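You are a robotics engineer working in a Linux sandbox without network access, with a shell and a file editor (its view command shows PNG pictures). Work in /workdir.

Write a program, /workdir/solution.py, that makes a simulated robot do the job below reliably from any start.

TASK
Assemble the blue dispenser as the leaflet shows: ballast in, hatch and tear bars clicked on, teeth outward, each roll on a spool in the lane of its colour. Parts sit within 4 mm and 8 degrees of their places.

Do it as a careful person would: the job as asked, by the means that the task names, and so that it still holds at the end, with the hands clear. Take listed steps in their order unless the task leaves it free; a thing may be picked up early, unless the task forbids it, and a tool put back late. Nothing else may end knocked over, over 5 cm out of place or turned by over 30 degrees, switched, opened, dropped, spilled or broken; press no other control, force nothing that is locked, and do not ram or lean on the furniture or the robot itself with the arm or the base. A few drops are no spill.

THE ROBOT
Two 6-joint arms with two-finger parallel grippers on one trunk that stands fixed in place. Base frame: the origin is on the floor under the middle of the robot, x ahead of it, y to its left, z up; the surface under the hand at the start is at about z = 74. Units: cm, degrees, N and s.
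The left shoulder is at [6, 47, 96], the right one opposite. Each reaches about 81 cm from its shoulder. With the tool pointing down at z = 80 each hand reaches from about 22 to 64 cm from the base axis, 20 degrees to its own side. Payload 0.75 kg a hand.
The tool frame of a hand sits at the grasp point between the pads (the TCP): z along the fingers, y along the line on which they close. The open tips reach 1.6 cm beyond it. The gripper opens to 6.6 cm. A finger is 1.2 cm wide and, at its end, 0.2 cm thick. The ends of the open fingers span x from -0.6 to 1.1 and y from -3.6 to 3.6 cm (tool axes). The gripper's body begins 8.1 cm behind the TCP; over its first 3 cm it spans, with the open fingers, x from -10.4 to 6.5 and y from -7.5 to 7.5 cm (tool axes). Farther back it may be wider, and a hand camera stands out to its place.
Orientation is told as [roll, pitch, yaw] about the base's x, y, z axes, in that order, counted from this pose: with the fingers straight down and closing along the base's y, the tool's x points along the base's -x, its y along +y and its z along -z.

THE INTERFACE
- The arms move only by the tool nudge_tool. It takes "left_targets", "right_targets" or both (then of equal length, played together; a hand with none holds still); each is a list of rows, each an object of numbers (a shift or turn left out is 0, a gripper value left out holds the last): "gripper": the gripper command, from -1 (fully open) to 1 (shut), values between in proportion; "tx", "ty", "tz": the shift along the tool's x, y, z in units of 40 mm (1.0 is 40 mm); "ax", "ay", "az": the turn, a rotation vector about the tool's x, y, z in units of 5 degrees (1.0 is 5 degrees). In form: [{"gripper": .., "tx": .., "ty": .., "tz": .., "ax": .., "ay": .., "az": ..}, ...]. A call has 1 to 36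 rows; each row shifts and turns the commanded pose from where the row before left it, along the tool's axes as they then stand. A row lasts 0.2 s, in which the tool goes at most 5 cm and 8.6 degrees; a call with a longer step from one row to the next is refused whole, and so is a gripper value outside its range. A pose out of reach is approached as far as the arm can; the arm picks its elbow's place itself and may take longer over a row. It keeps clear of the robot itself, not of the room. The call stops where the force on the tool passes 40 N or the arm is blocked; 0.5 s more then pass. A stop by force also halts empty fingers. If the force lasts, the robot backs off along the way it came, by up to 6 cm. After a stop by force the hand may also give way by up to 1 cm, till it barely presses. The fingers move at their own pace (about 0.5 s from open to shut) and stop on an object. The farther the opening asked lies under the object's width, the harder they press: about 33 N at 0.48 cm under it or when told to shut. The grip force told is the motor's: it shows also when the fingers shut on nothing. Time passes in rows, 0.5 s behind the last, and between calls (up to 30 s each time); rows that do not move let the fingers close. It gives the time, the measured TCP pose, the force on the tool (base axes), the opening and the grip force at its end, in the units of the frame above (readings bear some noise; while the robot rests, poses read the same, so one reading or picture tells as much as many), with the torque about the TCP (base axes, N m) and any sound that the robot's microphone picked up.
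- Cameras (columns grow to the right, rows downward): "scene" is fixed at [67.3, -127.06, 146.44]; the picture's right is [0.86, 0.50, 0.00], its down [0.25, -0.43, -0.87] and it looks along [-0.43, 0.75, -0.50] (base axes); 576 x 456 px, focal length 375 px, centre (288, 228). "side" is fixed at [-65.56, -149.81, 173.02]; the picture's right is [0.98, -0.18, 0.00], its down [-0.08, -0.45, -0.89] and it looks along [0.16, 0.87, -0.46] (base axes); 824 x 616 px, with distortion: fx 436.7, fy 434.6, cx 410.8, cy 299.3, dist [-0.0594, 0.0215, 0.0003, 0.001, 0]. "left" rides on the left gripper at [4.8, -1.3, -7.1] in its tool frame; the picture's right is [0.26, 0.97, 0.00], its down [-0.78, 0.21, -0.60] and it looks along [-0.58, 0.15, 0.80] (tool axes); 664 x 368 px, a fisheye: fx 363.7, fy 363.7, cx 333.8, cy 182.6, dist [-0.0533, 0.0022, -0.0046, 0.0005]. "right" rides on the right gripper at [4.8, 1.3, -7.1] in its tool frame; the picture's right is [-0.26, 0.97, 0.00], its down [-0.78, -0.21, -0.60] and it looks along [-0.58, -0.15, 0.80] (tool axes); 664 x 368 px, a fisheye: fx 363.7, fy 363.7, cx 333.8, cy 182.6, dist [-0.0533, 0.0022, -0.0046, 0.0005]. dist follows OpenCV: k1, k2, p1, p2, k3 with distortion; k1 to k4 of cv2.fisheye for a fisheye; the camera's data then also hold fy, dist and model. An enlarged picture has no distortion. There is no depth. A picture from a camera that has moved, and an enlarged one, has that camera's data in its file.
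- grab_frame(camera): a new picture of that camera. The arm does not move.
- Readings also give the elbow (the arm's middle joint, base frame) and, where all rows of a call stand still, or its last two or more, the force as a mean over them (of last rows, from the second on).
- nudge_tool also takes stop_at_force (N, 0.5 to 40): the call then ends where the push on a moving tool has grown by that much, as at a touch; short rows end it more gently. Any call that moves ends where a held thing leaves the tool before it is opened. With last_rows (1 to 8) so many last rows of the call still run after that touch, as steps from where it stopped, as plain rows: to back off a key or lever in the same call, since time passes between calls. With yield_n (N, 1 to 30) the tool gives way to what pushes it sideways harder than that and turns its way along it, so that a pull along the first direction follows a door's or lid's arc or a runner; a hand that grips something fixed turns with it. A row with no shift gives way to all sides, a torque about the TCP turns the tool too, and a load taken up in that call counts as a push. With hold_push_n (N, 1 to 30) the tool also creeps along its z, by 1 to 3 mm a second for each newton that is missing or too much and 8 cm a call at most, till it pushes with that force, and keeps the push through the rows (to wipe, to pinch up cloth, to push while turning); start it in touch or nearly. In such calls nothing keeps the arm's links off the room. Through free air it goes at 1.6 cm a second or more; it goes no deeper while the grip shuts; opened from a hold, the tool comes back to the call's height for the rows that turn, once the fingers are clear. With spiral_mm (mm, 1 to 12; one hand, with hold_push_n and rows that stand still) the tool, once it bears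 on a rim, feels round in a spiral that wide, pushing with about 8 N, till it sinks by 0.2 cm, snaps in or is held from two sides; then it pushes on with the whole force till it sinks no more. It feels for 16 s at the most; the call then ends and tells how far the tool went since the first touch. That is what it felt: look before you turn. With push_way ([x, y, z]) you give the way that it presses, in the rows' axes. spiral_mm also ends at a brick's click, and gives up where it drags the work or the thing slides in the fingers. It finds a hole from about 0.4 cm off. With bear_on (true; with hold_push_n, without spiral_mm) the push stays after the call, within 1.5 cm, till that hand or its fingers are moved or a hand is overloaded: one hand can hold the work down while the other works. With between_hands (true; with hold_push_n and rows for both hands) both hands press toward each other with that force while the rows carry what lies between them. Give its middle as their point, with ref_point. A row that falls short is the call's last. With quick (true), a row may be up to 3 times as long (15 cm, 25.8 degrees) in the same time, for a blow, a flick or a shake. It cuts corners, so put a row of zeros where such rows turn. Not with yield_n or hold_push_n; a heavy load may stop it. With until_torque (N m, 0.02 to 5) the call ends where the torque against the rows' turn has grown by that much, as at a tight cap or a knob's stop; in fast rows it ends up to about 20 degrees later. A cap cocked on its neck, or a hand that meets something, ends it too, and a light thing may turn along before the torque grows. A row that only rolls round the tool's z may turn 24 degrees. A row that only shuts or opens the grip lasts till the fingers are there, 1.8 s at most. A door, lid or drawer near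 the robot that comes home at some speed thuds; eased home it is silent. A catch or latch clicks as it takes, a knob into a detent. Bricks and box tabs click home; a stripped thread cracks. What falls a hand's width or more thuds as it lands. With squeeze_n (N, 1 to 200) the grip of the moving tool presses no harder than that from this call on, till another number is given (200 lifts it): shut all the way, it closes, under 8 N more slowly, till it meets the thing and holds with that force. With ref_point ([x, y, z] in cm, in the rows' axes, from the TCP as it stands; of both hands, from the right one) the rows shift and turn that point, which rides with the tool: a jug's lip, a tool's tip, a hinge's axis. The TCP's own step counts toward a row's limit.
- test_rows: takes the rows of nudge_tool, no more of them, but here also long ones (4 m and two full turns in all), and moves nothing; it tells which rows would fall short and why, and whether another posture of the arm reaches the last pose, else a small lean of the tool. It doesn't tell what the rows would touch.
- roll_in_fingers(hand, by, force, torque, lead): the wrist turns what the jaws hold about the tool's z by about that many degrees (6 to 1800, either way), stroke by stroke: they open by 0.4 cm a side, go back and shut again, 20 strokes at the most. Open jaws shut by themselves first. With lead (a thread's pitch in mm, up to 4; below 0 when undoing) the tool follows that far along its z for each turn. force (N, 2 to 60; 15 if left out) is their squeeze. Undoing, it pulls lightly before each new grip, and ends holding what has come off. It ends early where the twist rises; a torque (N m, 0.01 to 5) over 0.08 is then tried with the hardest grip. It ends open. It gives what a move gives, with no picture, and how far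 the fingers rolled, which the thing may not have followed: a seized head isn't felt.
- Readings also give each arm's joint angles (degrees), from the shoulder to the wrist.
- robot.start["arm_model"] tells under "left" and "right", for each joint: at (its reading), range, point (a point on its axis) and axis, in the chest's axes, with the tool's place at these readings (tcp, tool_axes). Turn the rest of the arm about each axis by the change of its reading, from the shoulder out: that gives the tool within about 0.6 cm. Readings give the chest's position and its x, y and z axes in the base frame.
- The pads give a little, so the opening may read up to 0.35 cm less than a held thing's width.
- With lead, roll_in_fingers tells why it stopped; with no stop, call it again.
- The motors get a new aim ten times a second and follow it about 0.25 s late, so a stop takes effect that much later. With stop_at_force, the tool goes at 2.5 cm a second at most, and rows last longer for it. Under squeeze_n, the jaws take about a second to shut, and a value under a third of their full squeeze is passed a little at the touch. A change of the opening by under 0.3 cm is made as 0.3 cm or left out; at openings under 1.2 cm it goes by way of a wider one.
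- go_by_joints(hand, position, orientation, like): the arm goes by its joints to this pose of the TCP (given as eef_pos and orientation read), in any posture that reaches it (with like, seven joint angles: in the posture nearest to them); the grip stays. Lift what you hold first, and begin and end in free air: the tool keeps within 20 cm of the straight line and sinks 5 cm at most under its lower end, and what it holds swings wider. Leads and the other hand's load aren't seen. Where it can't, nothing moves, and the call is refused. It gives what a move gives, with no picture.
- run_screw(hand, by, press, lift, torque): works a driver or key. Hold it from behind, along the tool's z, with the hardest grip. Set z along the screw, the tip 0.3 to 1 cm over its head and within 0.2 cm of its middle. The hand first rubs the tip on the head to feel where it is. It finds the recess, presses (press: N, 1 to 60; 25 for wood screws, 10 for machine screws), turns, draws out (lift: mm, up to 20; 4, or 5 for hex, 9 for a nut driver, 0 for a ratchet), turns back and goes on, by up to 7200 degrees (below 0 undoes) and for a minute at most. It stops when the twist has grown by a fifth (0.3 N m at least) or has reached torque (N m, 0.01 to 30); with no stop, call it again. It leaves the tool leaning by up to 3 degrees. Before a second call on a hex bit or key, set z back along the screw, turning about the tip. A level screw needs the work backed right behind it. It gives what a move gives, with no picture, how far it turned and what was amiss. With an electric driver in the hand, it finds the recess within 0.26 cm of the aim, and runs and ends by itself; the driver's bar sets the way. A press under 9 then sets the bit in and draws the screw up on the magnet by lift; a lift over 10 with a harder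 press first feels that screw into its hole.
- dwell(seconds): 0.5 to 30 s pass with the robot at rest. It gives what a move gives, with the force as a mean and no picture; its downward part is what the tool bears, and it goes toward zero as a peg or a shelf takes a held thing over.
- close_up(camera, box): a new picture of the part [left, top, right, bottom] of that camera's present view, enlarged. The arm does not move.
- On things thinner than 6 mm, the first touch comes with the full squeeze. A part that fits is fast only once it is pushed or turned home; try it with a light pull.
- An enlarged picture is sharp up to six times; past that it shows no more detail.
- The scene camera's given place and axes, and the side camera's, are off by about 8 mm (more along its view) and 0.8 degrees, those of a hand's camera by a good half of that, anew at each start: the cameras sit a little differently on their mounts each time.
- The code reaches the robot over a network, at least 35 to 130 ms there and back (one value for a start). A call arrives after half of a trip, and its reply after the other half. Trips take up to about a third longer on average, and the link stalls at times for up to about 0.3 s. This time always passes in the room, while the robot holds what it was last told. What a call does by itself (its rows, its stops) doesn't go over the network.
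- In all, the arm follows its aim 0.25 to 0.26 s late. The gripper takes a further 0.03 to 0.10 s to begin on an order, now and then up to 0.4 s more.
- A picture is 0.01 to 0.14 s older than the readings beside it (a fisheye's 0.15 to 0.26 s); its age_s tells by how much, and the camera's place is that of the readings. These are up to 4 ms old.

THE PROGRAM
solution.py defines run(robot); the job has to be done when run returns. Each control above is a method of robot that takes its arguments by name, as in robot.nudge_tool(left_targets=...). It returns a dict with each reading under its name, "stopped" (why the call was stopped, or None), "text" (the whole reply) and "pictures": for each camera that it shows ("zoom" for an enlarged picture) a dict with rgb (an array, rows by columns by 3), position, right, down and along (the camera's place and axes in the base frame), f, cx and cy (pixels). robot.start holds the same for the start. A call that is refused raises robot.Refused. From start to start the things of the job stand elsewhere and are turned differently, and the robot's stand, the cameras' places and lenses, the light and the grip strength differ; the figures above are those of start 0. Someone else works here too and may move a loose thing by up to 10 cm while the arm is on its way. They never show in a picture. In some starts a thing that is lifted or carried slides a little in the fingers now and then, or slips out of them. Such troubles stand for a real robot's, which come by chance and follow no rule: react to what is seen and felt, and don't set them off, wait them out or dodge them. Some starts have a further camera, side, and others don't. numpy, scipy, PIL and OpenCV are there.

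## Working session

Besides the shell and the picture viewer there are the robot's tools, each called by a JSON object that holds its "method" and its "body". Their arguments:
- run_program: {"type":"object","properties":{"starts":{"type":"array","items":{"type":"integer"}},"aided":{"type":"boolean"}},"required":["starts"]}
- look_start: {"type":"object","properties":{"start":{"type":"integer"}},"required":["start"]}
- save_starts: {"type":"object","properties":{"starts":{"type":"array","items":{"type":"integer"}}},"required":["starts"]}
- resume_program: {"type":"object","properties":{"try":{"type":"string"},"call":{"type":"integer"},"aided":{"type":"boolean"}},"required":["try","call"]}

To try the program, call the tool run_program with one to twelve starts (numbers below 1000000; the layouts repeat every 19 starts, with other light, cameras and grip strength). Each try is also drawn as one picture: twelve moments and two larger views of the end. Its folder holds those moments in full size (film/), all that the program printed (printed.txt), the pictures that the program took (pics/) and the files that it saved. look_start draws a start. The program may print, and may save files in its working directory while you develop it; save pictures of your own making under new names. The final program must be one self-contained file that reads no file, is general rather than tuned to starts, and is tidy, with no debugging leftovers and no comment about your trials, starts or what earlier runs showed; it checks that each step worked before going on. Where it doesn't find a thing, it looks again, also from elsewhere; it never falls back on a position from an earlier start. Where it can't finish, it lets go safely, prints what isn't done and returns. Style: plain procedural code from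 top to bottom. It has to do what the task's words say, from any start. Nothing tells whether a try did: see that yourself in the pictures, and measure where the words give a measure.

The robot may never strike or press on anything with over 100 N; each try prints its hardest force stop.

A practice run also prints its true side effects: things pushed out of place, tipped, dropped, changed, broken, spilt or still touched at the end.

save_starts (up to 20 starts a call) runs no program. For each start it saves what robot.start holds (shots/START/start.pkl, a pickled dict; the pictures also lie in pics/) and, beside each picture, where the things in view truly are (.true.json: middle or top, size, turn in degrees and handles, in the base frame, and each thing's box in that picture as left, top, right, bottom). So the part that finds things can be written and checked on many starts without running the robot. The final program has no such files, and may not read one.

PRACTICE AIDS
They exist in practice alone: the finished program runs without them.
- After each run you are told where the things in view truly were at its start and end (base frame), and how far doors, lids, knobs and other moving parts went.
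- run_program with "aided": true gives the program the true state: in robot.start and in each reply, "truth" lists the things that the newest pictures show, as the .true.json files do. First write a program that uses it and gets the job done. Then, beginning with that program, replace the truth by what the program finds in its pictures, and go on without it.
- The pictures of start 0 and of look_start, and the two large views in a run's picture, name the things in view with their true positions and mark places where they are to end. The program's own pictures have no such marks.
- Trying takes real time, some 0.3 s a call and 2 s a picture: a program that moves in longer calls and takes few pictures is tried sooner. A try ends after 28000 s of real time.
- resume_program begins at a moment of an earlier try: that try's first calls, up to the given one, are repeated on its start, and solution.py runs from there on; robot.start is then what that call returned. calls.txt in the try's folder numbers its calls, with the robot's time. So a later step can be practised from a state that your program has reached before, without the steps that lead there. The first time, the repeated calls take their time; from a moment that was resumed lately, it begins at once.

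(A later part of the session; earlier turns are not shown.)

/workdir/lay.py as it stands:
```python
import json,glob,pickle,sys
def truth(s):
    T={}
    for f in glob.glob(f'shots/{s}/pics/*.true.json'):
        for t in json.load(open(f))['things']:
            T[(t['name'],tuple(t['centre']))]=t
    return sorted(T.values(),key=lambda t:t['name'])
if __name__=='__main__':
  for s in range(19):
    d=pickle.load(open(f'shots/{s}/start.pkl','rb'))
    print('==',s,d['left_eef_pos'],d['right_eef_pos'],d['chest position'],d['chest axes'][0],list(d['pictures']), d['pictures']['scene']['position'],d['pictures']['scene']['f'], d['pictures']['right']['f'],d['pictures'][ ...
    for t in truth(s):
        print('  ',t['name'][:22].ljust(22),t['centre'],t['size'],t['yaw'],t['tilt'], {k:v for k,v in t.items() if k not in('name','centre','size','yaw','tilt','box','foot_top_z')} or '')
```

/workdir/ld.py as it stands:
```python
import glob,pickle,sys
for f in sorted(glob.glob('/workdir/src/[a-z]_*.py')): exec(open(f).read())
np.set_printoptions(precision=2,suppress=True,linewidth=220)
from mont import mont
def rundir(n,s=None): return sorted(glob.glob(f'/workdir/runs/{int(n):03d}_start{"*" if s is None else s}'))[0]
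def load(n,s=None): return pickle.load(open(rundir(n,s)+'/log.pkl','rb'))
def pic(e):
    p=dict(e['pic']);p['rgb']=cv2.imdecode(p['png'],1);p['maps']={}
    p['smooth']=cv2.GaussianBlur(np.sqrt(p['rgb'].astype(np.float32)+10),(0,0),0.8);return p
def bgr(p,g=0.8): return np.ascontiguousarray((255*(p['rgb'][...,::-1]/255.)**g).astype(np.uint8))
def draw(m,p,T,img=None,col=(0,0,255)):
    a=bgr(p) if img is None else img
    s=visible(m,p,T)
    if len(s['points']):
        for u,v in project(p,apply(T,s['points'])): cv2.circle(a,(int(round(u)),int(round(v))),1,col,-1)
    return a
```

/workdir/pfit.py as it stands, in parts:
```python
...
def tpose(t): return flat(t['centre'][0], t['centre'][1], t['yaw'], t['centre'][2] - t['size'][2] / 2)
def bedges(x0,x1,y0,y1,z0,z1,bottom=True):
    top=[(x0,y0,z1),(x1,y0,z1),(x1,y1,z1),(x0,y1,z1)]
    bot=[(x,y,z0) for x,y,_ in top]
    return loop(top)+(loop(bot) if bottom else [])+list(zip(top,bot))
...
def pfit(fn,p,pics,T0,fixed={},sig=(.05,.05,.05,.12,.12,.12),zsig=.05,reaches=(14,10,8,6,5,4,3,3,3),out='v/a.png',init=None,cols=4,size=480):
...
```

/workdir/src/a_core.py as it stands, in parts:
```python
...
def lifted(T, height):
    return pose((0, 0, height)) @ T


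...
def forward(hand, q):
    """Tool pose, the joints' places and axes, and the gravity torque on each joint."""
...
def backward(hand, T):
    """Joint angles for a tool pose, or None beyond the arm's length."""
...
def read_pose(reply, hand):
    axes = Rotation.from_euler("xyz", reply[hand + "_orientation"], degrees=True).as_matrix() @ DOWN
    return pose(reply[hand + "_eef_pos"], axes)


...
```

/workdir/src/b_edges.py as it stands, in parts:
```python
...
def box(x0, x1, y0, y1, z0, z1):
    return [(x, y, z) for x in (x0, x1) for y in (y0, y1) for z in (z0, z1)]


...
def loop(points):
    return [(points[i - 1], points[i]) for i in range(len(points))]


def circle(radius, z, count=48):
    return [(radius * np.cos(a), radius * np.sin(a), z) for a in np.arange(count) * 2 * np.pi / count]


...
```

View /workdir/v/a2.png

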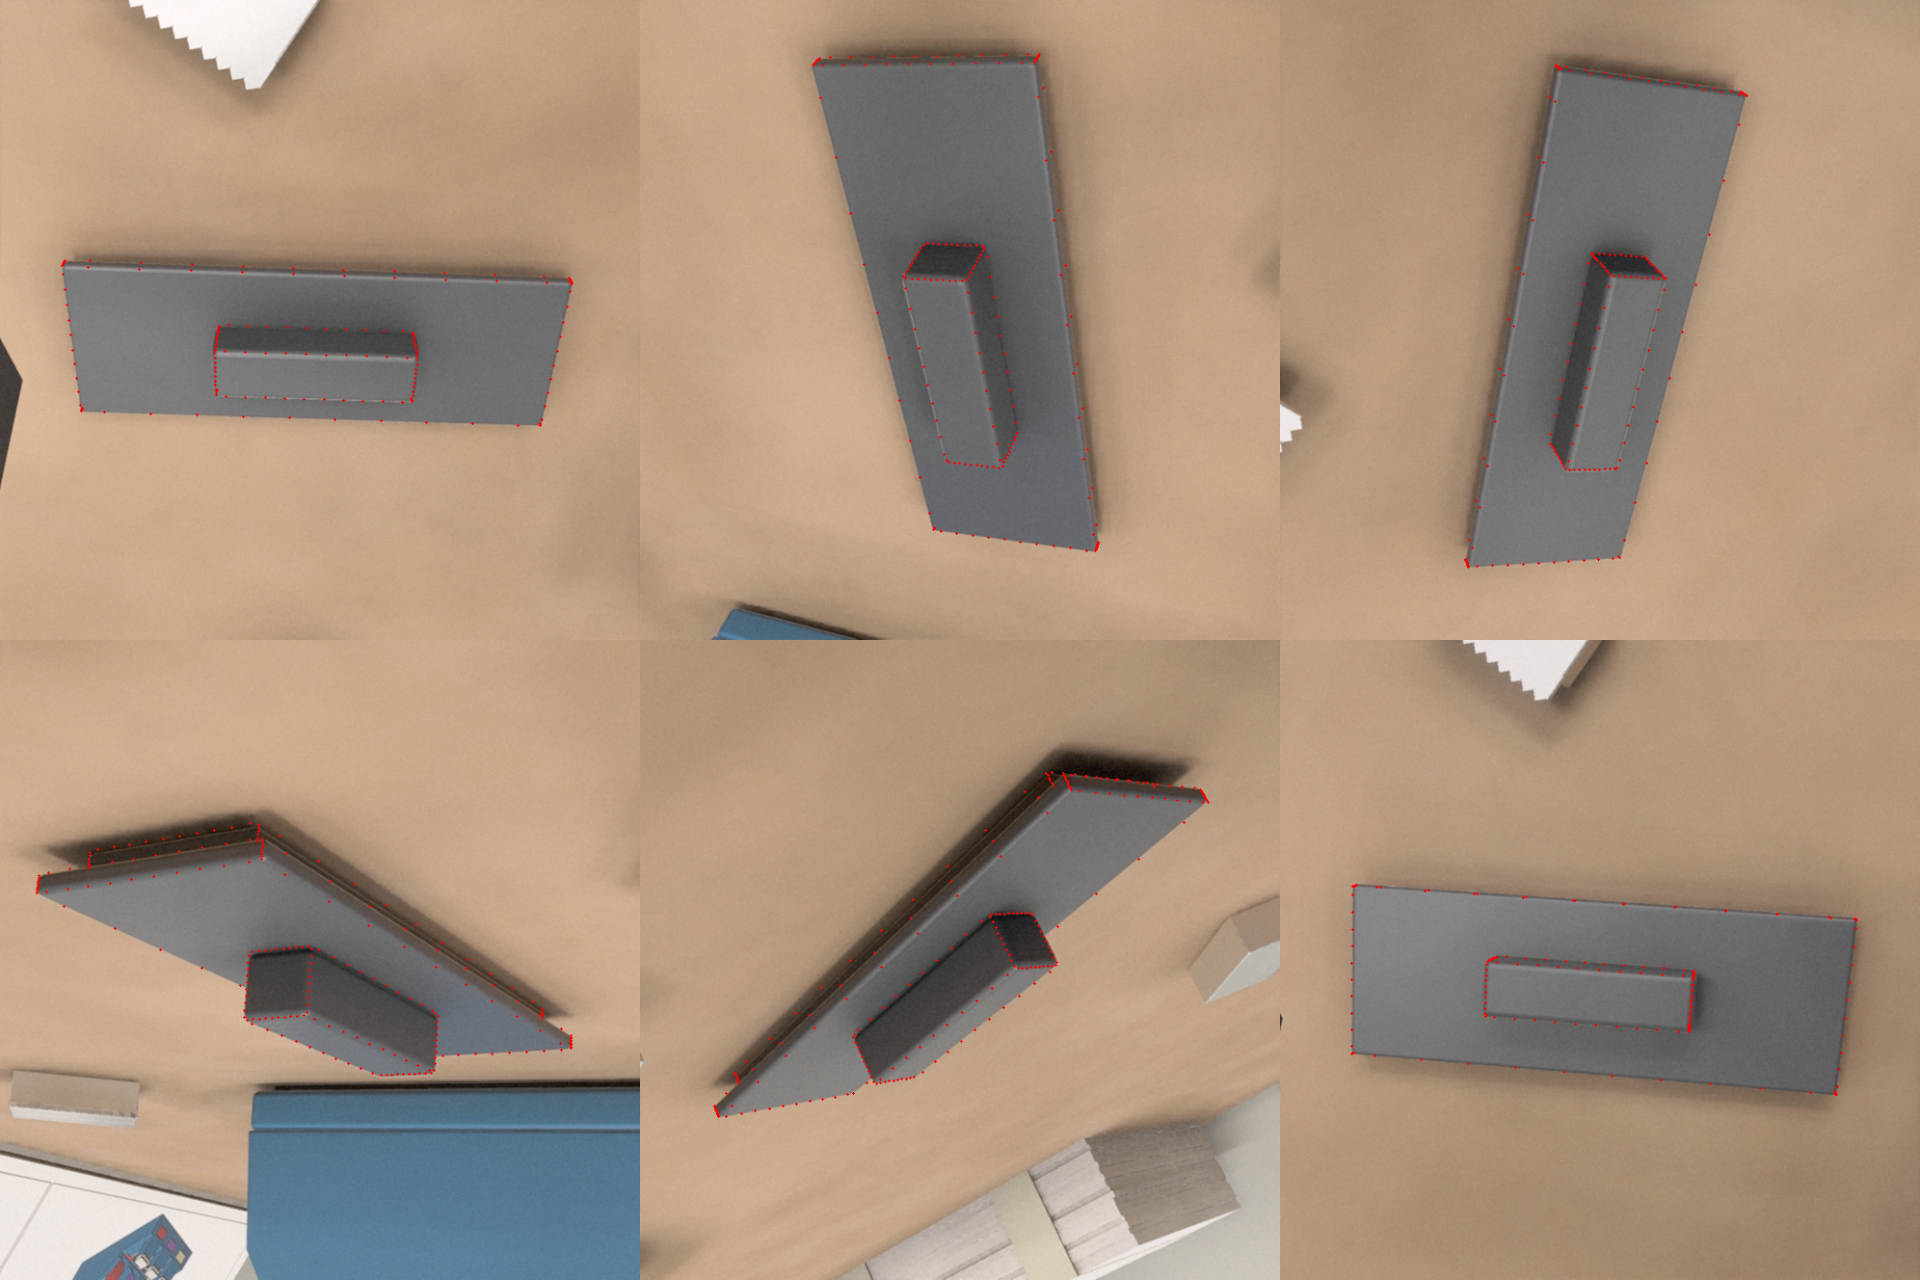

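View /workdir/v/a3.png

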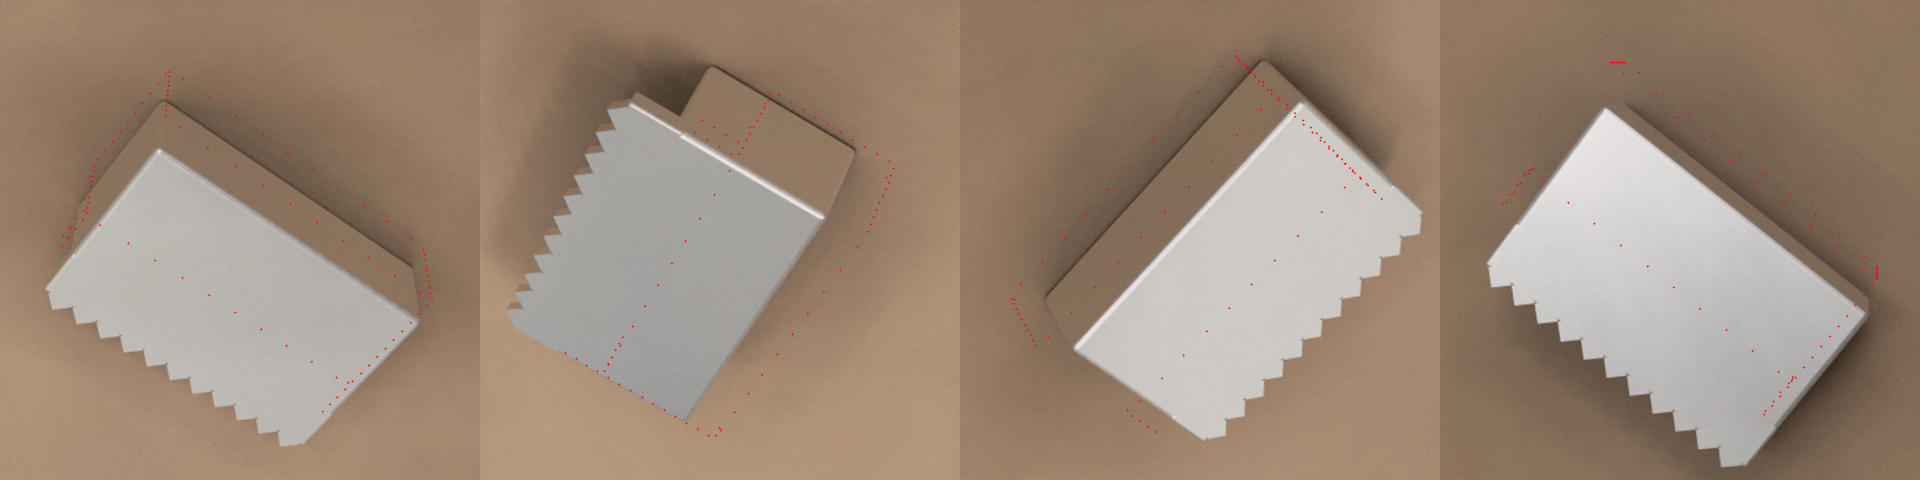

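```bash
cd /workdir && cat > pf2.py <<'E'
exec(open('pfit.py').read())
L=load(10)
def bar(X,Y,H,w,yt,zp,tip,pitch):
    z=[((i-11)*pitch/2, -tip if i%2 else -yt, H) for i in range(23)]
    return bedges(-X,X,-Y,Y,0,H)[:1]+bedges(-X,X,-Y,Y,0,H)[2:]+[((-w,-Y,H),(-w,-yt,H),4),((w,-Y,H),(w,-yt,H),4),((-w,-Y,zp),(-w,-yt,zp),4),((w,-Y,zp),(w,-yt,zp),4)]+[(a,b,2) for a,b in zip(z,z[1:])],[box(-X,X,-Y,Y,0,H),box(-w,w,-yt,-Y,zp,H)]
ps=[pic(L[i]) for i in (85,87,90,92)]
T=L[85]['tag'][1]['T']
pfit(bar,dict(X=1.7,Y=.7,H=1.1,w=1.7,yt=1.2,zp=.9,tip=1.35,pitch=.305),ps,T,out='v/a3.png',cols=2,size=664,zsig=.2,reaches=(20,14,10,8,6,5,4,3,3,3))
def circ(r,z,n=48): return [(a,b,1) for a,b in loop(circle(r/np.cos(np.pi/n),z,n))]
def ring(r0,r1,z0,z1,n=24):
    A=[circle(r,z,n) for r in (r0,r1) for z in (z0,z1)]
    return [[c[i-1] for c in A]+[c[i] for c in A] for i in range(n)]
def roll(R,r,c,H): return circ(R,H)+circ(R,0)+circ(r,H)+circ(r,0)+circ(c,H),ring(r+.03,R,0,H)
ps=[pic(L[i]) for i in (94,96,98,100,102)]
pfit(roll,dict(R=5.4,r=3.8,c=4.0,H=3.0),ps,L[94]['tag'][1]['T'],out='v/a4.png',cols=3,size=600,zsig=.2,init=1,reaches=(20,14,10,8,6,5,4,3,3,3))
def spool(R,zR,ro,ri,H,web,hub,zh,st,top,sr): return circ(R,zR)+circ(ro,H)+circ(ri,H)+circ(ri,web)+circ(hub,zh,24)+circ(hub,web,24)+circ(st,top,16)+circ(sr,zh,16),ring(ri+.03,ro,.7,H)+[circle(R,.8,24)+circle(R,zR,24)][:0]+[circle(hub,.7,16)+circle(hub,zh,16),circle(sr,.7,16)+circle(st,top,16)]
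ps=[pic(L[i]) for i in (111,113,115)]
print(L[111]['tag'])
pfit(spool,dict(R=3.75,zR=3.5,ro=3.6,ri=3.33,H=3.7,web=2.4,hub=.75,zh=3.7,st=.3,top=4.4,sr=.4),ps,L[111]['tag'][1]['T'],out='v/a5.png',cols=3,size=660,zsig=.2,init=1,reaches=(20,14,10,8,6,5,4,3,3,3))
E
python3 pf2.py
```

```text
{'X': 1.694, 'Y': 0.785, 'H': 1.123, 'w': 1.69, 'yt': 1.244, 'zp': 0.913, 'tip': 1.395, 'pitch': 0.301} place [ 0.19 -0.16  0.63 -0.13]
[[-0.    0.02 -0.01  0.14 -0.16  0.05]
 [-0.   -0.03 -0.02 -0.26 -0.1   0.22]
 [ 0.   -0.02  0.02 -0.09 -0.03 -0.17]
 [ 0.   -0.02  0.   -0.   -0.06 -0.05]]
{'R': 5.346, 'r': 3.998, 'c': 4.001, 'H': 3.152} place [-0.4  -0.03 14.24 -0.29]
[[-0.01 -0.1   0.06 -0.15 -0.4   0.06]
 [-0.07 -0.06  0.11  0.17  0.16 -0.05]
 [-0.07  0.01 -0.14 -0.29  0.19  0.13]
 [ 0.07  0.08 -0.24 -0.04 -0.18 -0.09]
 [-0.05 -0.1   0.12  0.09  0.    0.06]]
('axle', {'kind': 'spool', 'T': array([[-0.05, -1.  ,  0.  , 28.9 ],
       [ 1.  , -0.05,  0.  , 14.5 ],
       [ 0.  ,  0.  ,  1.  , 74.5 ],
       [ 0.  ,  0.  ,  0.  ,  1.  ]]), 'name': 'axle spool'})
{'R': 3.721, 'zR': 3.544, 'ro': 3.616, 'ri': 3.454, 'H': 3.599, 'web': 2.224, 'hub': 0.71, 'zh': 3.715, 'st': 0.361, 'top': 4.49, 'sr': 0.36} place [  0.02  -0.13 -19.29  -0.06]
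[[-0.08 -0.   -0.    0.08  0.05  0.01]
 [ 0.02 -0.05 -0.02 -0.08 -0.16 -0.03]
 [ 0.02 -0.01  0.02 -0.1  -0.06 -0.05]]
```

View /workdir/v/a3.png

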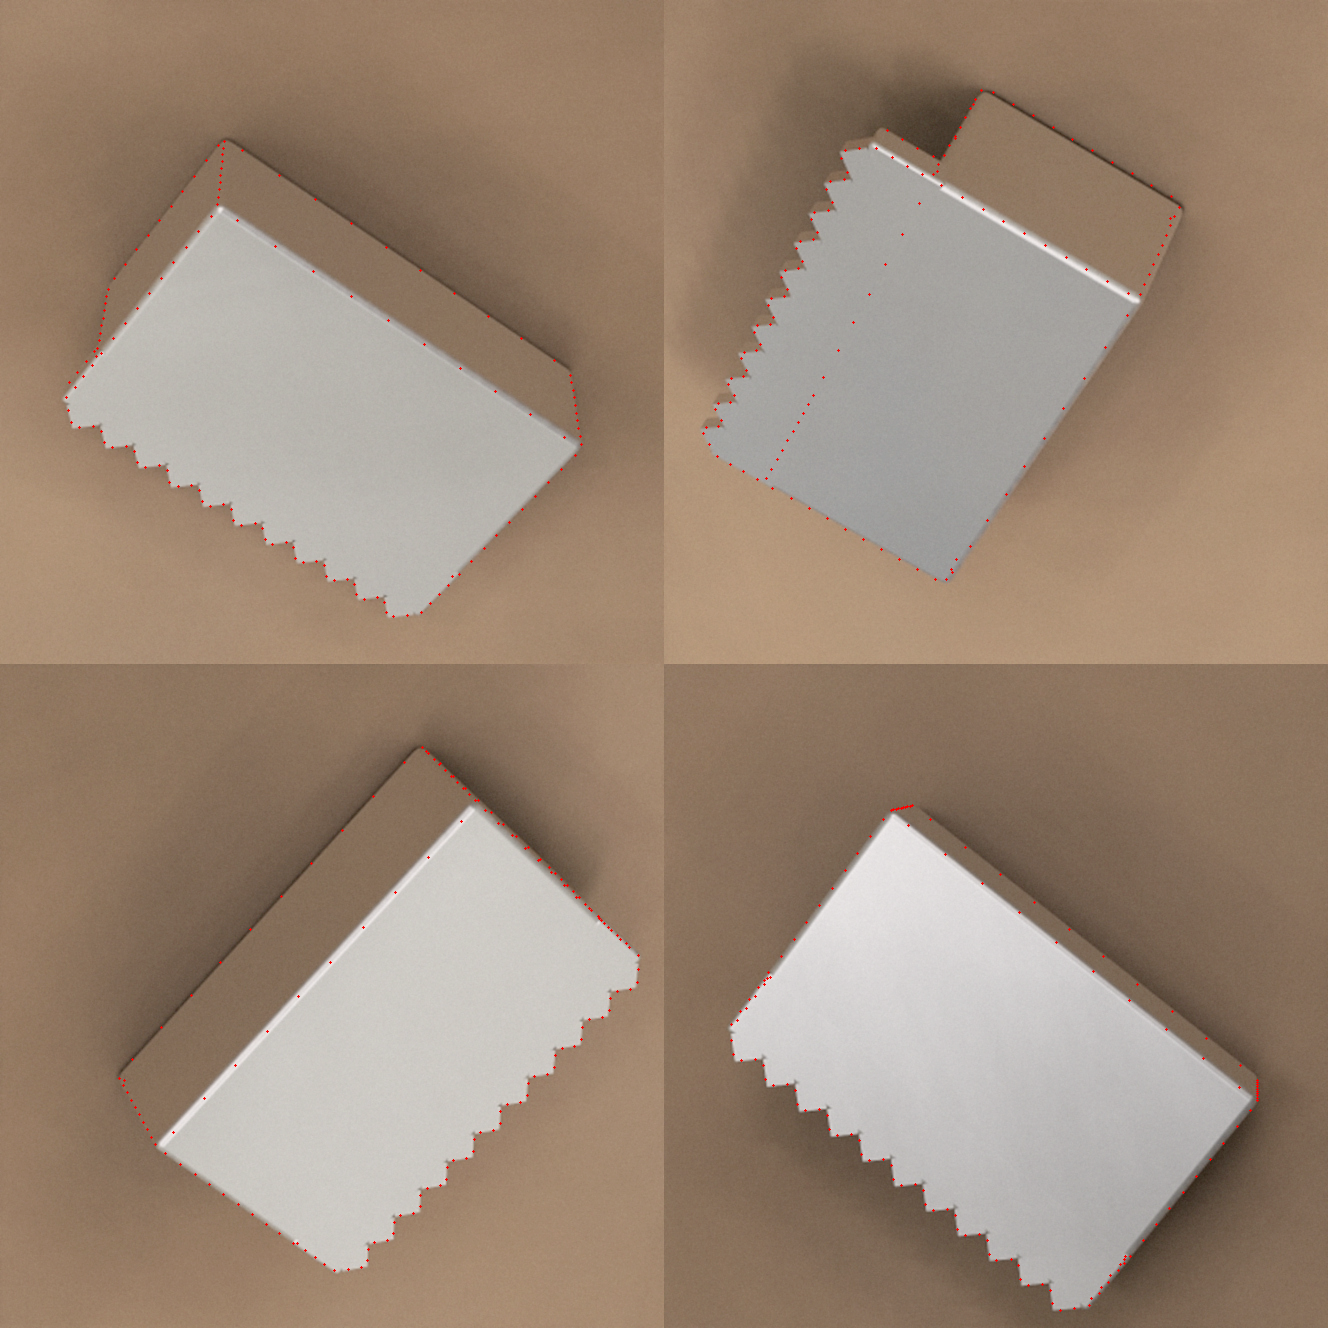

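View /workdir/v/a5.png

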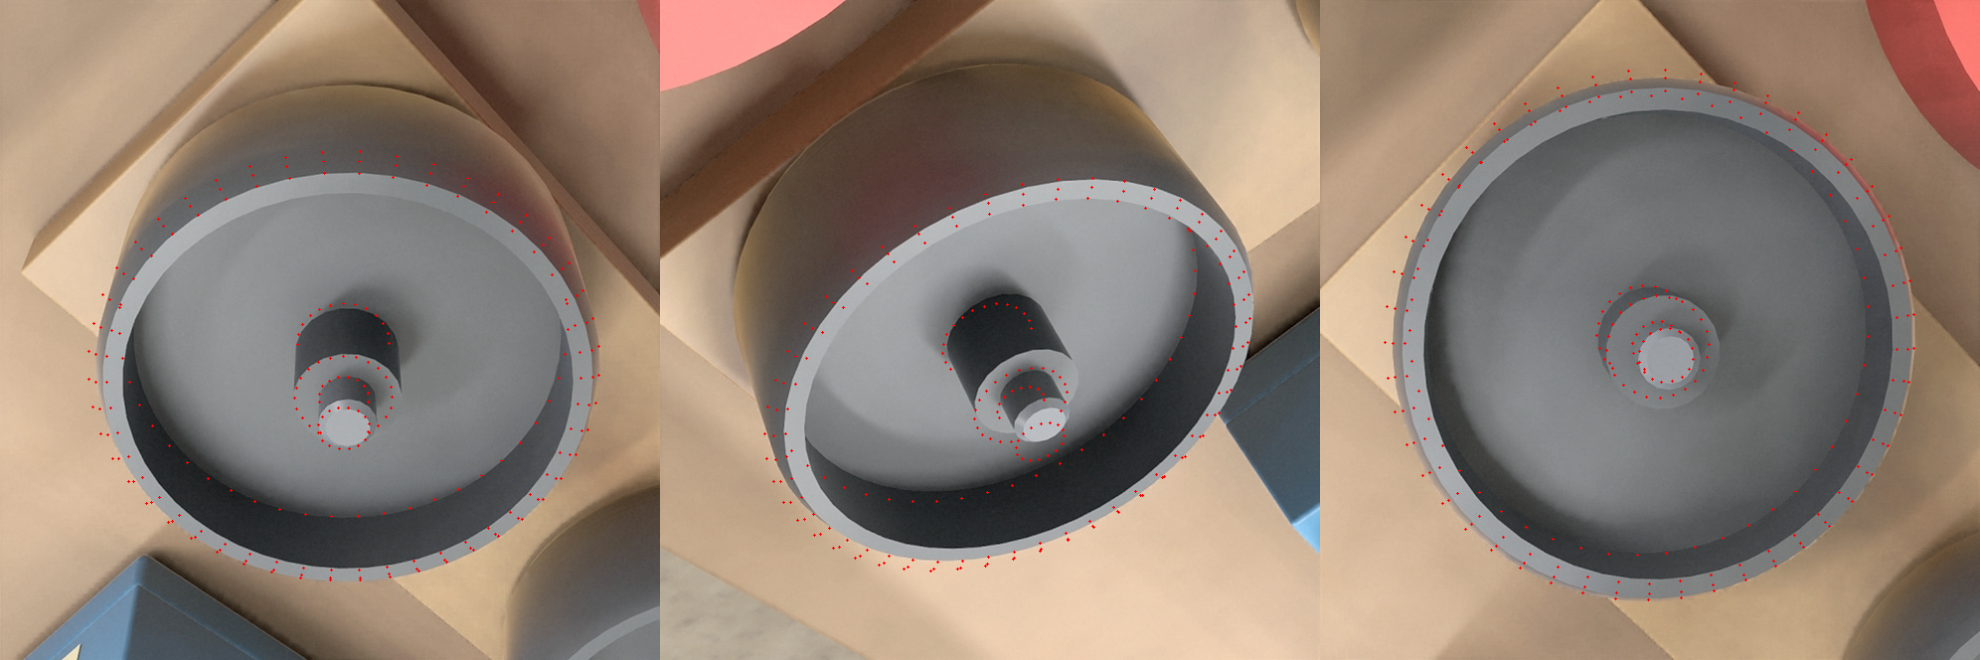

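```bash
cd /workdir && cat > pf3.py <<'E'
exec(open('pfit.py').read())
L=load(10)
def circ(r,z,n=48): return [(a,b,1) for a,b in loop(circle(r/np.cos(np.pi/n),z,n))]
def ring(r0,r1,z0,z1,n=24):
    A=[circle(r,z,n) for r in (r0,r1) for z in (z0,z1)]
    return [[c[i-1] for c in A]+[c[i] for c in A] for i in range(n)]
def roll(R,r,c,H): return circ(R,H)+circ(R,0)+circ(r,H)+circ(r,0)+circ(c,H),ring(r+.03,R,0,H)
ps=[pic(L[i]) for i in (94,96,98,100,102)]
pfit(roll,dict(r=3.8,c=4.02,H=3.0,R=5.4),ps,L[94]['tag'][1]['T'],out='v/a4.png',cols=3,size=600,zsig=.2,reaches=(7,6,5,4,3,3,3))
ps=[pic(L[i]) for i in (105,107,109)]
pfit(roll,dict(r=3.8,c=4.02,H=3.0,R=5.4),ps,L[105]['tag'][1]['T'],out='v/a6.png',cols=3,size=600,zsig=.2,reaches=(7,6,5,4,3,3,3))
def spool(R,ro,ri,H,web,hub,zh,st,top,zb): return circ(R,zb)+circ(ro,H)+circ(ri,H)+circ(ri,web)+circ(hub,zh,24)+circ(hub,web,24)+circ(st,top,16),ring(ri+.03,ro,.7,H)+[circle(R,zb,24)+circle(R,2.2,24)]+[circle(hub,.7,16)+circle(hub,zh,16),circle(.4,.7,16)+circle(.4,top-.1,16)]
ps=[pic(L[i]) for i in (111,113,115)]
pfit(spool,dict(R=3.75,ro=3.55,ri=3.25,H=3.7,web=2.4,hub=.7,zh=3.7,st=.3,top=4.4,zb=.9),ps,L[111]['tag'][1]['T'],out='v/a5.png',cols=3,size=660,zsig=.2,reaches=(10,10,8,8,6,5,4,3,3,3))
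E
python3 pf3.py
```

```text
{'r': 3.82, 'c': 4.058, 'H': 3.01, 'R': 5.415} place [-0.43 -0.1  -1.2  -0.2 ]
[[ 0.    0.01 -0.01  0.03 -0.09 -0.01]
 [-0.01 -0.03  0.05  0.01 -0.08  0.05]
 [-0.   -0.03  0.02 -0.06 -0.05  0.  ]
 [-0.01 -0.01 -0.   -0.16 -0.33  0.06]
 [ 0.04  0.   -0.05  0.08 -0.12  0.04]]
{'r': 3.82, 'c': 4.058, 'H': 3.012, 'R': 5.408} place [ 0.04  0.19  0.94 -0.15]
[[-0.02 -0.01 -0.01  0.07 -0.03  0.01]
 [-0.02 -0.04  0.03 -0.02 -0.17 -0.03]
 [ 0.01  0.04 -0.03 -0.02  0.04 -0.02]]
{'R': 3.757, 'ro': 3.592, 'ri': 3.305, 'H': 3.631, 'web': 2.327, 'hub': 0.8, 'zh': 3.632, 'st': 0.318, 'top': 4.339, 'zb': 0.856} place [ 0.   -0.29  3.13 -0.14]
[[-0.02  0.01 -0.03  0.09  0.02 -0.01]
 [-0.02 -0.04  0.01 -0.07 -0.15 -0.01]
 [-0.01  0.01 -0.01  0.01  0.05  0.01]]
```

View /workdir/v/a5.png

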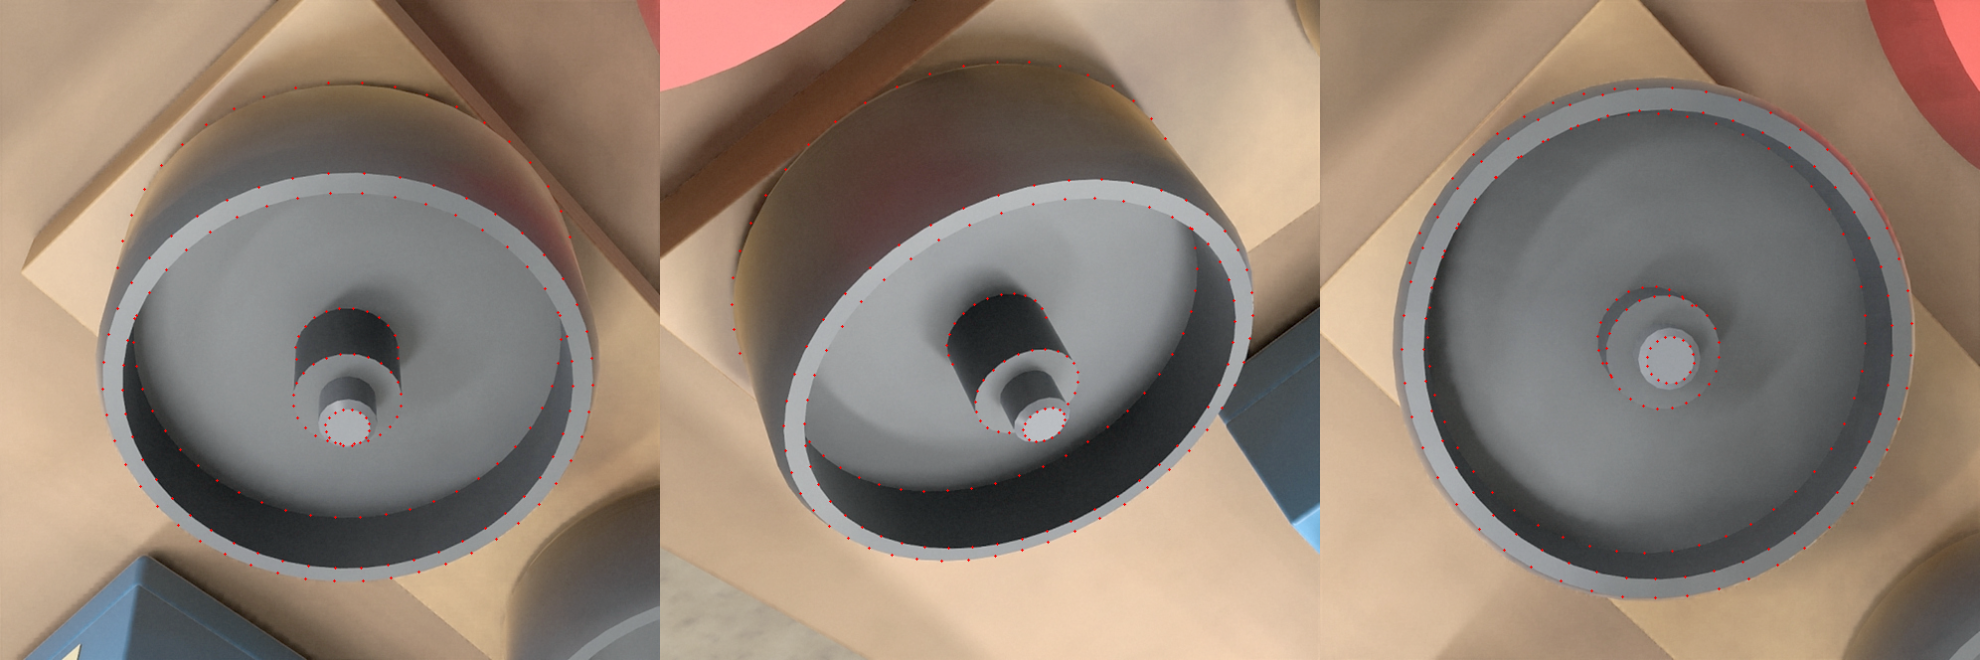

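```bash
cd /workdir && cat > an5.py <<'E'
exec(open('ld.py').read())
def jac(hand,q):
    T,pl,ax,g=forward(hand,q); return np.vstack([np.cross(ax,T[:3,3]-pl).T/100,ax.T]),g
for n in (11,12,13):
    L=[e for e in load(n) if e['kind']=='nudge_tool']
    X=[];Y=[];G=[]
    for e in L:
        h='right'
        if 'right_targets' not in e['kw']: continue
        r=e['r'];q=backward(h,read_pose(r,h));J,g=jac(h,q)
        X.append(e['arm'][h]['command']-q);Y.append(J.T@np.r_[r[h+'_contact_force'],r[h+'_ft_torque']]);G.append(g)
    X,Y,G=map(np.array,(X,Y,G));print(n,len(X))
    for j in range(6):
        A=np.c_[X[:,j],np.ones(len(X))];c=np.linalg.lstsq(A,Y[:,j],rcond=None)[0]
        print(j,'Nm/deg',c[0].round(3),'Nm/rad',(c[0]*57.3).round(1),'off',c[1].round(2),'res',(Y[:,j]-A@c).std().round(3),'range',np.percentile(Y[:,j],[3,97]),np.percentile(X[:,j],[3,97]),'g',G[:,j].mean().round(2))
print(L[-1]['r']['text'])
E
python3 an5.py; head -60 runs/013_start9/printed.txt
```

```text
11 86
0 Nm/deg -1.049 Nm/rad -60.1 off 0.11 res 0.255 range [-0.38  0.59] [-0.14  0.18] g 0.0
1 Nm/deg -1.309 Nm/rad -75.0 off 0.04 res 0.72 range [-1.68  1.78] [-1.33  0.81] g 6.25
2 Nm/deg -4.094 Nm/rad -234.6 off 1.61 res 1.481 range [-2.03  3.85] [0.17 0.69] g 2.96
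3 Nm/deg -0.316 Nm/rad -18.1 off -0.11 res 0.105 range [-0.14  0.25] [-0.82 -0.36] g 0.02
4 Nm/deg -3.091 Nm/rad -177.1 off -0.77 res 0.729 range [-1.29  2.18] [-0.66 -0.02] g 0.04
5 Nm/deg -0.149 Nm/rad -8.5 off -0.01 res 0.027 range [-0.06  0.07] [-0.31  0.15] g -0.0
12 46
0 Nm/deg -0.479 Nm/rad -27.4 off 0.03 res 0.187 range [-0.29  0.35] [-0.08  0.08] g 0.0
1 Nm/deg 4.004 Nm/rad 229.4 off -2.84 res 0.713 range [-1.75  0.66] [0.46 0.73] g 6.24
2 Nm/deg -6.303 Nm/rad -361.2 off 2.34 res 1.241 range [-1.84  3.2 ] [0.05 0.69] g 2.98
3 Nm/deg -0.266 Nm/rad -15.3 off -0.12 res 0.079 range [-0.12  0.16] [-0.78 -0.39] g 0.02
4 Nm/deg -0.997 Nm/rad -57.1 off 0.05 res 0.696 range [-0.41  1.77] [-0.72 -0.12] g 0.04
5 Nm/deg 0.008 Nm/rad 0.5 off 0.03 res 0.022 range [-0.02  0.06] [-0.77 -0.06] g -0.0
13 44
0 Nm/deg -2.62 Nm/rad -150.2 off 0.23 res 0.626 range [-1.57  0.92] [-0.01  0.2 ] g 0.0
1 Nm/deg -1.295 Nm/rad -74.2 off -0.82 res 0.772 range [-2.85 -0.01] [0.12 1.51] g 7.36
2 Nm/deg 0.403 Nm/rad 23.1 off -1.34 res 1.461 range [-3.04  1.66] [-1.18  1.03] g 3.26
3 Nm/deg -0.248 Nm/rad -14.2 off -0.22 res 0.139 range [-0.34  0.19] [-0.71 -0.24] g 0.17
4 Nm/deg -0.467 Nm/rad -26.8 off -0.06 res 1.035 range [-1.72  2.04] [-0.89  1.06] g 0.12
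5 Nm/deg 0.081 Nm/rad 4.6 off -0.01 res 0.026 range [-0.06  0.04] [-0.29  0.33] g 0.0
clock: 68.9
left_eef_pos: [34.4, 23.93, 107.67]
left_orientation: [0.4, 0.4, 0.0]
left_contact_force: [1.4, 0.1, 0.3]
left_ft_torque: [0.07, 0.14, 0.0]
left_opening: 6.6
left_grasp_force: 0.1
left_joint angles: [39.1, 1.7, 0.0, 84.8, -0.1, 94.1, 39.1]
left_elbow: [11.28, 42.71, 125.8]
right_eef_pos: [47.96, -0.02, 90.23]
right_orientation: [-0.1, -30.1, -0.2]
right_contact_force: [-3.3, -5.4, 1.4]
right_ft_torque: [-0.24, 0.27, -0.16]
right_opening: 6.6
right_grasp_force: 0.0
right_joint angles: [55.8, 50.8, 0.0, 44.5, -26.5, 69.1, 62.1]
right_elbow: [21.21, -24.59, 110.29]
right joints allow a turn about the tool's z of: [110.0, -230.0]
chest position: [-0.0, 0.02, 95.99]
chest axes: [[1.0, 0.0, 0.0], [0.0, 1.0, 0.0], [0.0, 0.0, 1.0]]
A e [ 0.07  0.06  0.24 -0.85 -0.23 -0.08] xyz [-0.05  0.22  0.16]
A e [ 0.13  0.3  -0.52  0.    0.43  0.02] xyz [-0.05 -0.14 -0.01]
A e [-0.11 -0.02  0.13  0.33 -0.19 -0.16] xyz [ 0.01 -0.01  0.05]
A e [-0.09  0.03 -0.15 -0.11  0.16 -0.05] xyz [-0.08  0.08 -0.05]
A e [ 0.01  0.04  0.09 -0.26 -0.13  0.02] xyz [-0.03  0.07  0.07]
A e [ 0.06 -0.18 -0.21  0.14  0.41  0.09] xyz [ 0.04 -0.08 -0.24]
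A e [-0.05 -0.12  0.32  0.03 -0.36 -0.17] xyz [0.02 0.05 0.06]
B e [-0.02  0.16 -0.17 -0.89  0.21 -0.14] xyz [-0.15  0.26  0.05]
B e [ 0.06  0.11 -0.07  0.29  0.02 -0.07] xyz [ 0.05 -0.13  0.05]
B e [ 0.08 -0.14  0.17 -0.12 -0.22 -0.07] xyz [ 0.01 -0.02 -0.03]
B e [ 0.01  0.02 -0.01 -0.01 -0.03  0.01] xyz [-0.01 -0.01  0.01]
B e [ 0.03  0.16 -0.26 -0.    0.31  0.12] xyz [-0.01 -0.03 -0.  ]
B e [-0.08 -0.34  0.58  0.13 -0.44 -0.13] xyz [0.1  0.08 0.01]
B e [-0.07 -0.12  0.1  -0.07 -0.08  0.05] xyz [-0.03  0.07 -0.05]
C e [ 0.02 -0.1  -0.24 -0.81  0.28 -0.23] xyz [-0.17  0.18 -0.19]
C e [ 0.02 -0.11  0.19  0.13 -0.28 -0.04] xyz [ 0.02 -0.05  0.  ]
C e [ 0.   -0.06 -0.11 -0.01  0.16  0.1 ] xyz [-0.02 -0.01 -0.1 ]
C e [-0.   -0.08 -0.1  -0.07  0.08  0.02] xyz [-0.05  0.   -0.11]
C e [-0.01 -0.09  0.13 -0.2   0.04 -0.03] xyz [ 0.03  0.1  -0.01]
C e [ 0.03 -0.06 -0.11  0.28  0.01  0.1 ] xyz [-0.01 -0.13 -0.1 ]
C e [ 0.03 -0.1  -0.07  0.22 -0.08 -0.17] xyz [-0.03 -0.12 -0.11]
A e [ 0.    0.37 -0.65 -0.3   0.94  0.03] xyz [-0.05  0.17  0.04]
A e [-0.01 -0.19  0.29  0.01 -0.07 -0.03] xyz [ 0.03  0.05 -0.03]
A e [-0.03  0.05 -0.44  0.13  0.33 -0.21] xyz [-0.03 -0.03 -0.18]
A e [ 0.01 -0.09  0.04  0.13 -0.1   0.05] xyz [ 0.03 -0.05 -0.06]
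A e [ 0.04  0.74 -1.14  0.06  0.67 -0.3 ] xyz [-0.04 -0.11  0.16]
A e [ 0.04 -0.29  0.28  0.03 -0.39  0.3 ] xyz [ 0.02 -0.09 -0.17]
A e [ 0.05  0.19 -0.3  -0.04  0.28  0.04] xyz [ 0.02 -0.02  0.04]
B e [ 0.04  0.66 -1.55 -0.2   1.51 -0.23] xyz [-0.08  0.06 -0.15]
B e [ 0.05 -0.36  0.4   0.31 -0.52 -0.11] xyz [ 0.1  -0.15 -0.14]
B e [ 0.04  0.62 -0.65 -0.16  0.61 -0.07] xyz [-0.02  0.04  0.3 ]
B e [ 0.02 -0.06  0.15 -0.12 -0.05 -0.04] xyz [0.01 0.02 0.01]
B e [ 0.01  0.08 -0.09 -0.03  0.13  0.3 ] xyz [0.01 0.01 0.04]
B e [ 0.01 -0.26  0.28  0.05 -0.24  0.2 ] xyz [ 0.03 -0.03 -0.13]
B e [ 0.03 -0.05 -0.01 -0.07  0.04 -0.38] xyz [ 0.01 -0.01 -0.06]
C e [ 0.01  0.03 -1.11 -0.21  0.9  -0.07] xyz [-0.14 -0.03 -0.61]
C e [ 0.01 -0.   -0.59 -0.04  0.65 -0.02] xyz [-0.03  0.02 -0.32]
C e [ 0.03  0.07 -0.42  0.04  0.22 -0.2 ] xyz [-0.02 -0.08 -0.16]
C e [ 0.06  0.03  0.08 -0.03 -0.   -0.03] xyz [ 0.06 -0.02  0.08]
C e [ 0.06  0.01  0.13 -0.3   0.01  0.33] xyz [0.   0.04 0.05]
C e [ 0.04  0.1  -0.61  0.43  0.38 -0.14] xyz [ 0.07 -0.15 -0.18]
C e [-0.09  0.06  0.29 -0.01 -0.55 -0.16] xyz [-0.09 -0.01  0.2 ]
```

```bash
cd /workdir && sed -n 1,6p runs/010_start9/calls.txt | cut -c1-200; sed -n 28,36p runs/010_start9/calls.txt | cut -c1-160; tail -2 runs/010_start9/calls.txt | cut -c1-200; ls runs/010_start9; head -12 runs/010_start9/printed.txt; python3 lay.py | grep -A16 "== 9 "; cat > pf4.py <<'E'
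exec(open('pfit.py').read())
L=load(9)
def ballast(X,Y,h,a,b,H):
    return bedges(-X,X,-Y,Y,0,h)+bedges(-a,a,-b,b,h,H),[box(-X,X,-Y,Y,0,h),box(-a,a,-b,b,h,H)]
ps=[pic(L[i]) for i in (41,46,53,59)]
pfit(ballast,dict(X=4.9,Y=1.4,h=1.2,a=2.48,b=.58,H=2.1),ps,lifted(tpose(L[41]['tag'][1]),-.12),out='v/a1.png',zsig=.1,reaches=(5,4,3,3,3))
E
python3 pf4.py
```

```text
1 2.9 s nudge_tool
2 9.3 s nudge_tool
3 9.3 s close_up
4 12.3 s nudge_tool
5 12.3 s close_up
6 16.3 s nudge_tool
28 60.2 s close_up
29 64.8 s nudge_tool
30 64.8 s close_up
31 72.8 s nudge_tool
32 77.5 s nudge_tool
33 78.2 s nudge_tool
34 79.0 s nudge_tool
35 79.8 s nudge_tool
36 80.5 s nudge_tool
114 200.3 s close_up
115 203.5 s nudge_tool
calls.txt
cp_0031.pkl
film
film.png
log.pkl
pics
printed.txt
solution.py
cal [0.36 2.51 0.44 1.02 0.89 1.45 0.75 0.84 1.04 0.85 0.86 1.02 1.25 2.78] [43.24 -0.11 73.95] -82.73127412504327
[[0.5, -0.02, 0.17, -1.0, -1.76, 4.11], [0.0, 0.01, 0.02, 0.44, 0.34, 0.0], [0.07, 0.0, 0.08, 0.24, -0.2, 0.0]]
[[1.12, -0.07, 0.1, -2.34, -0.1, 1.02], [0.0, -0.01, 0.02, 0.37, 0.34, 0.0], [0.07, -0.02, 0.14, -0.18, -0.11, 0.0]]
CHECKPOINT 31
zero [44.73, -25.16, 87.61] [0.5, 2.8, 2.8] [-10.5, -5.6, 1.8]
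zero [44.73, -25.16, 87.61] [0.5, 2.8, 2.8] [-10.7, -6.0, 1.0]
zero [44.73, -25.16, 87.61] [0.5, 2.8, 2.8] [-10.7, -6.1, 0.4]
zero [44.73, -25.16, 87.61] [0.5, 2.8, 2.8] [-10.5, -6.9, 1.7]
zero [44.73, -25.16, 87.61] [0.5, 2.8, 2.8] [-9.1, -5.9, 0.5]
zero [44.73, -25.16, 87.61] [0.5, 2.8, 2.8] [-9.9, -5.8, 1.4]
zero [44.73, -25.16, 87.61] [0.5, 2.8, 2.8] [-9.7, -6.7, 0.4]
zero [44.73, -25.16, 87.61] [0.5, 2.8, 2.8] [-10.4, -6.0, 1.2]
== 9 [34.4, 23.92, 107.67] [34.18, -9.35, 104.51] [-0.0, 0.02, 95.99] [1.0, 0.0, 0.0] ['scene', 'right', 'left', 'side'] [  63.54 -120.21  149.14] 362.1 363.7 (368, 664, 3)
   axle spool             [28.9, 14.5, 76.7] [7.5, 7.5, 4.4] 93.0 0 
   axle spool             [38.9, 15.1, 76.7] [7.5, 7.5, 4.4] 93.0 0 
   axle spool             [48.9, 15.7, 76.7] [7.5, 7.5, 4.4] 93.0 0 
   black ballast hatch    [48.6, -19.7, 74.9] [10.8, 3.8, 1.8] 105.0 0 
   blue dispenser body    [42.9, -0.1, 78.6] [17.8, 21.5, 9.3] -83.0 0 
   cream stay tape roll   [51.9, -40.3, 75.5] [10.8, 10.8, 3.0] 179.0 0 
   iron ballast weight    [34.5, -32.2, 75.0] [9.8, 2.8, 2.1] -164.0 0 
   purple stay tape roll  [55.8, 32.3, 75.5] [10.8, 10.8, 3.0] 149.0 0 
   red stay tape roll     [29.7, 26.0, 75.5] [10.8, 10.8, 3.0] -84.0 0 
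   spool board            [38.9, 15.1, 74.6] [7.2, 28.0, 1.2] -87.0 0 
   steel tear bar         [60.6, -16.8, 74.5] [3.4, 2.0, 1.1] 140.0 0 
   steel tear bar         [59.7, -7.8, 74.5] [3.4, 2.0, 1.1] -27.0 0 
   steel tear bar         [41.8, -23.7, 74.5] [3.4, 2.0, 1.1] 71.0 0 
== 10 [33.62, 11.16, 101.89] [33.64, -10.93, 99.79] [-0.0, -0.0, 96.0] [1.0, -0.0002, 0.0] ['scene', 'right', 'left', 'side'] [ 13.24 137.81 142.03] 290.8 363.7 (368, 664, 3)
   axle spool             [32.9, 19.5, 76.7] [7.5, 7.5, 4.4] 88.0 0 
   axle spool             [31.4, 4.6, 76.2] [7.5, 7.5, 4.4] 117.0 0 
{'X': 4.885, 'Y': 1.384, 'h': 1.166, 'a': 2.476, 'b': 0.584, 'H': 2.074} place [-0.49  0.08  0.67 -0.01]
[[-0.02  0.01  0.03  0.07  0.01 -0.02]
 [ 0.02 -0.02 -0.01 -0.21  0.05  0.04]
 [-0.    0.    0.   -0.04  0.15 -0.07]
 [ 0.04  0.01 -0.   -0.12  0.02  0.07]]
```

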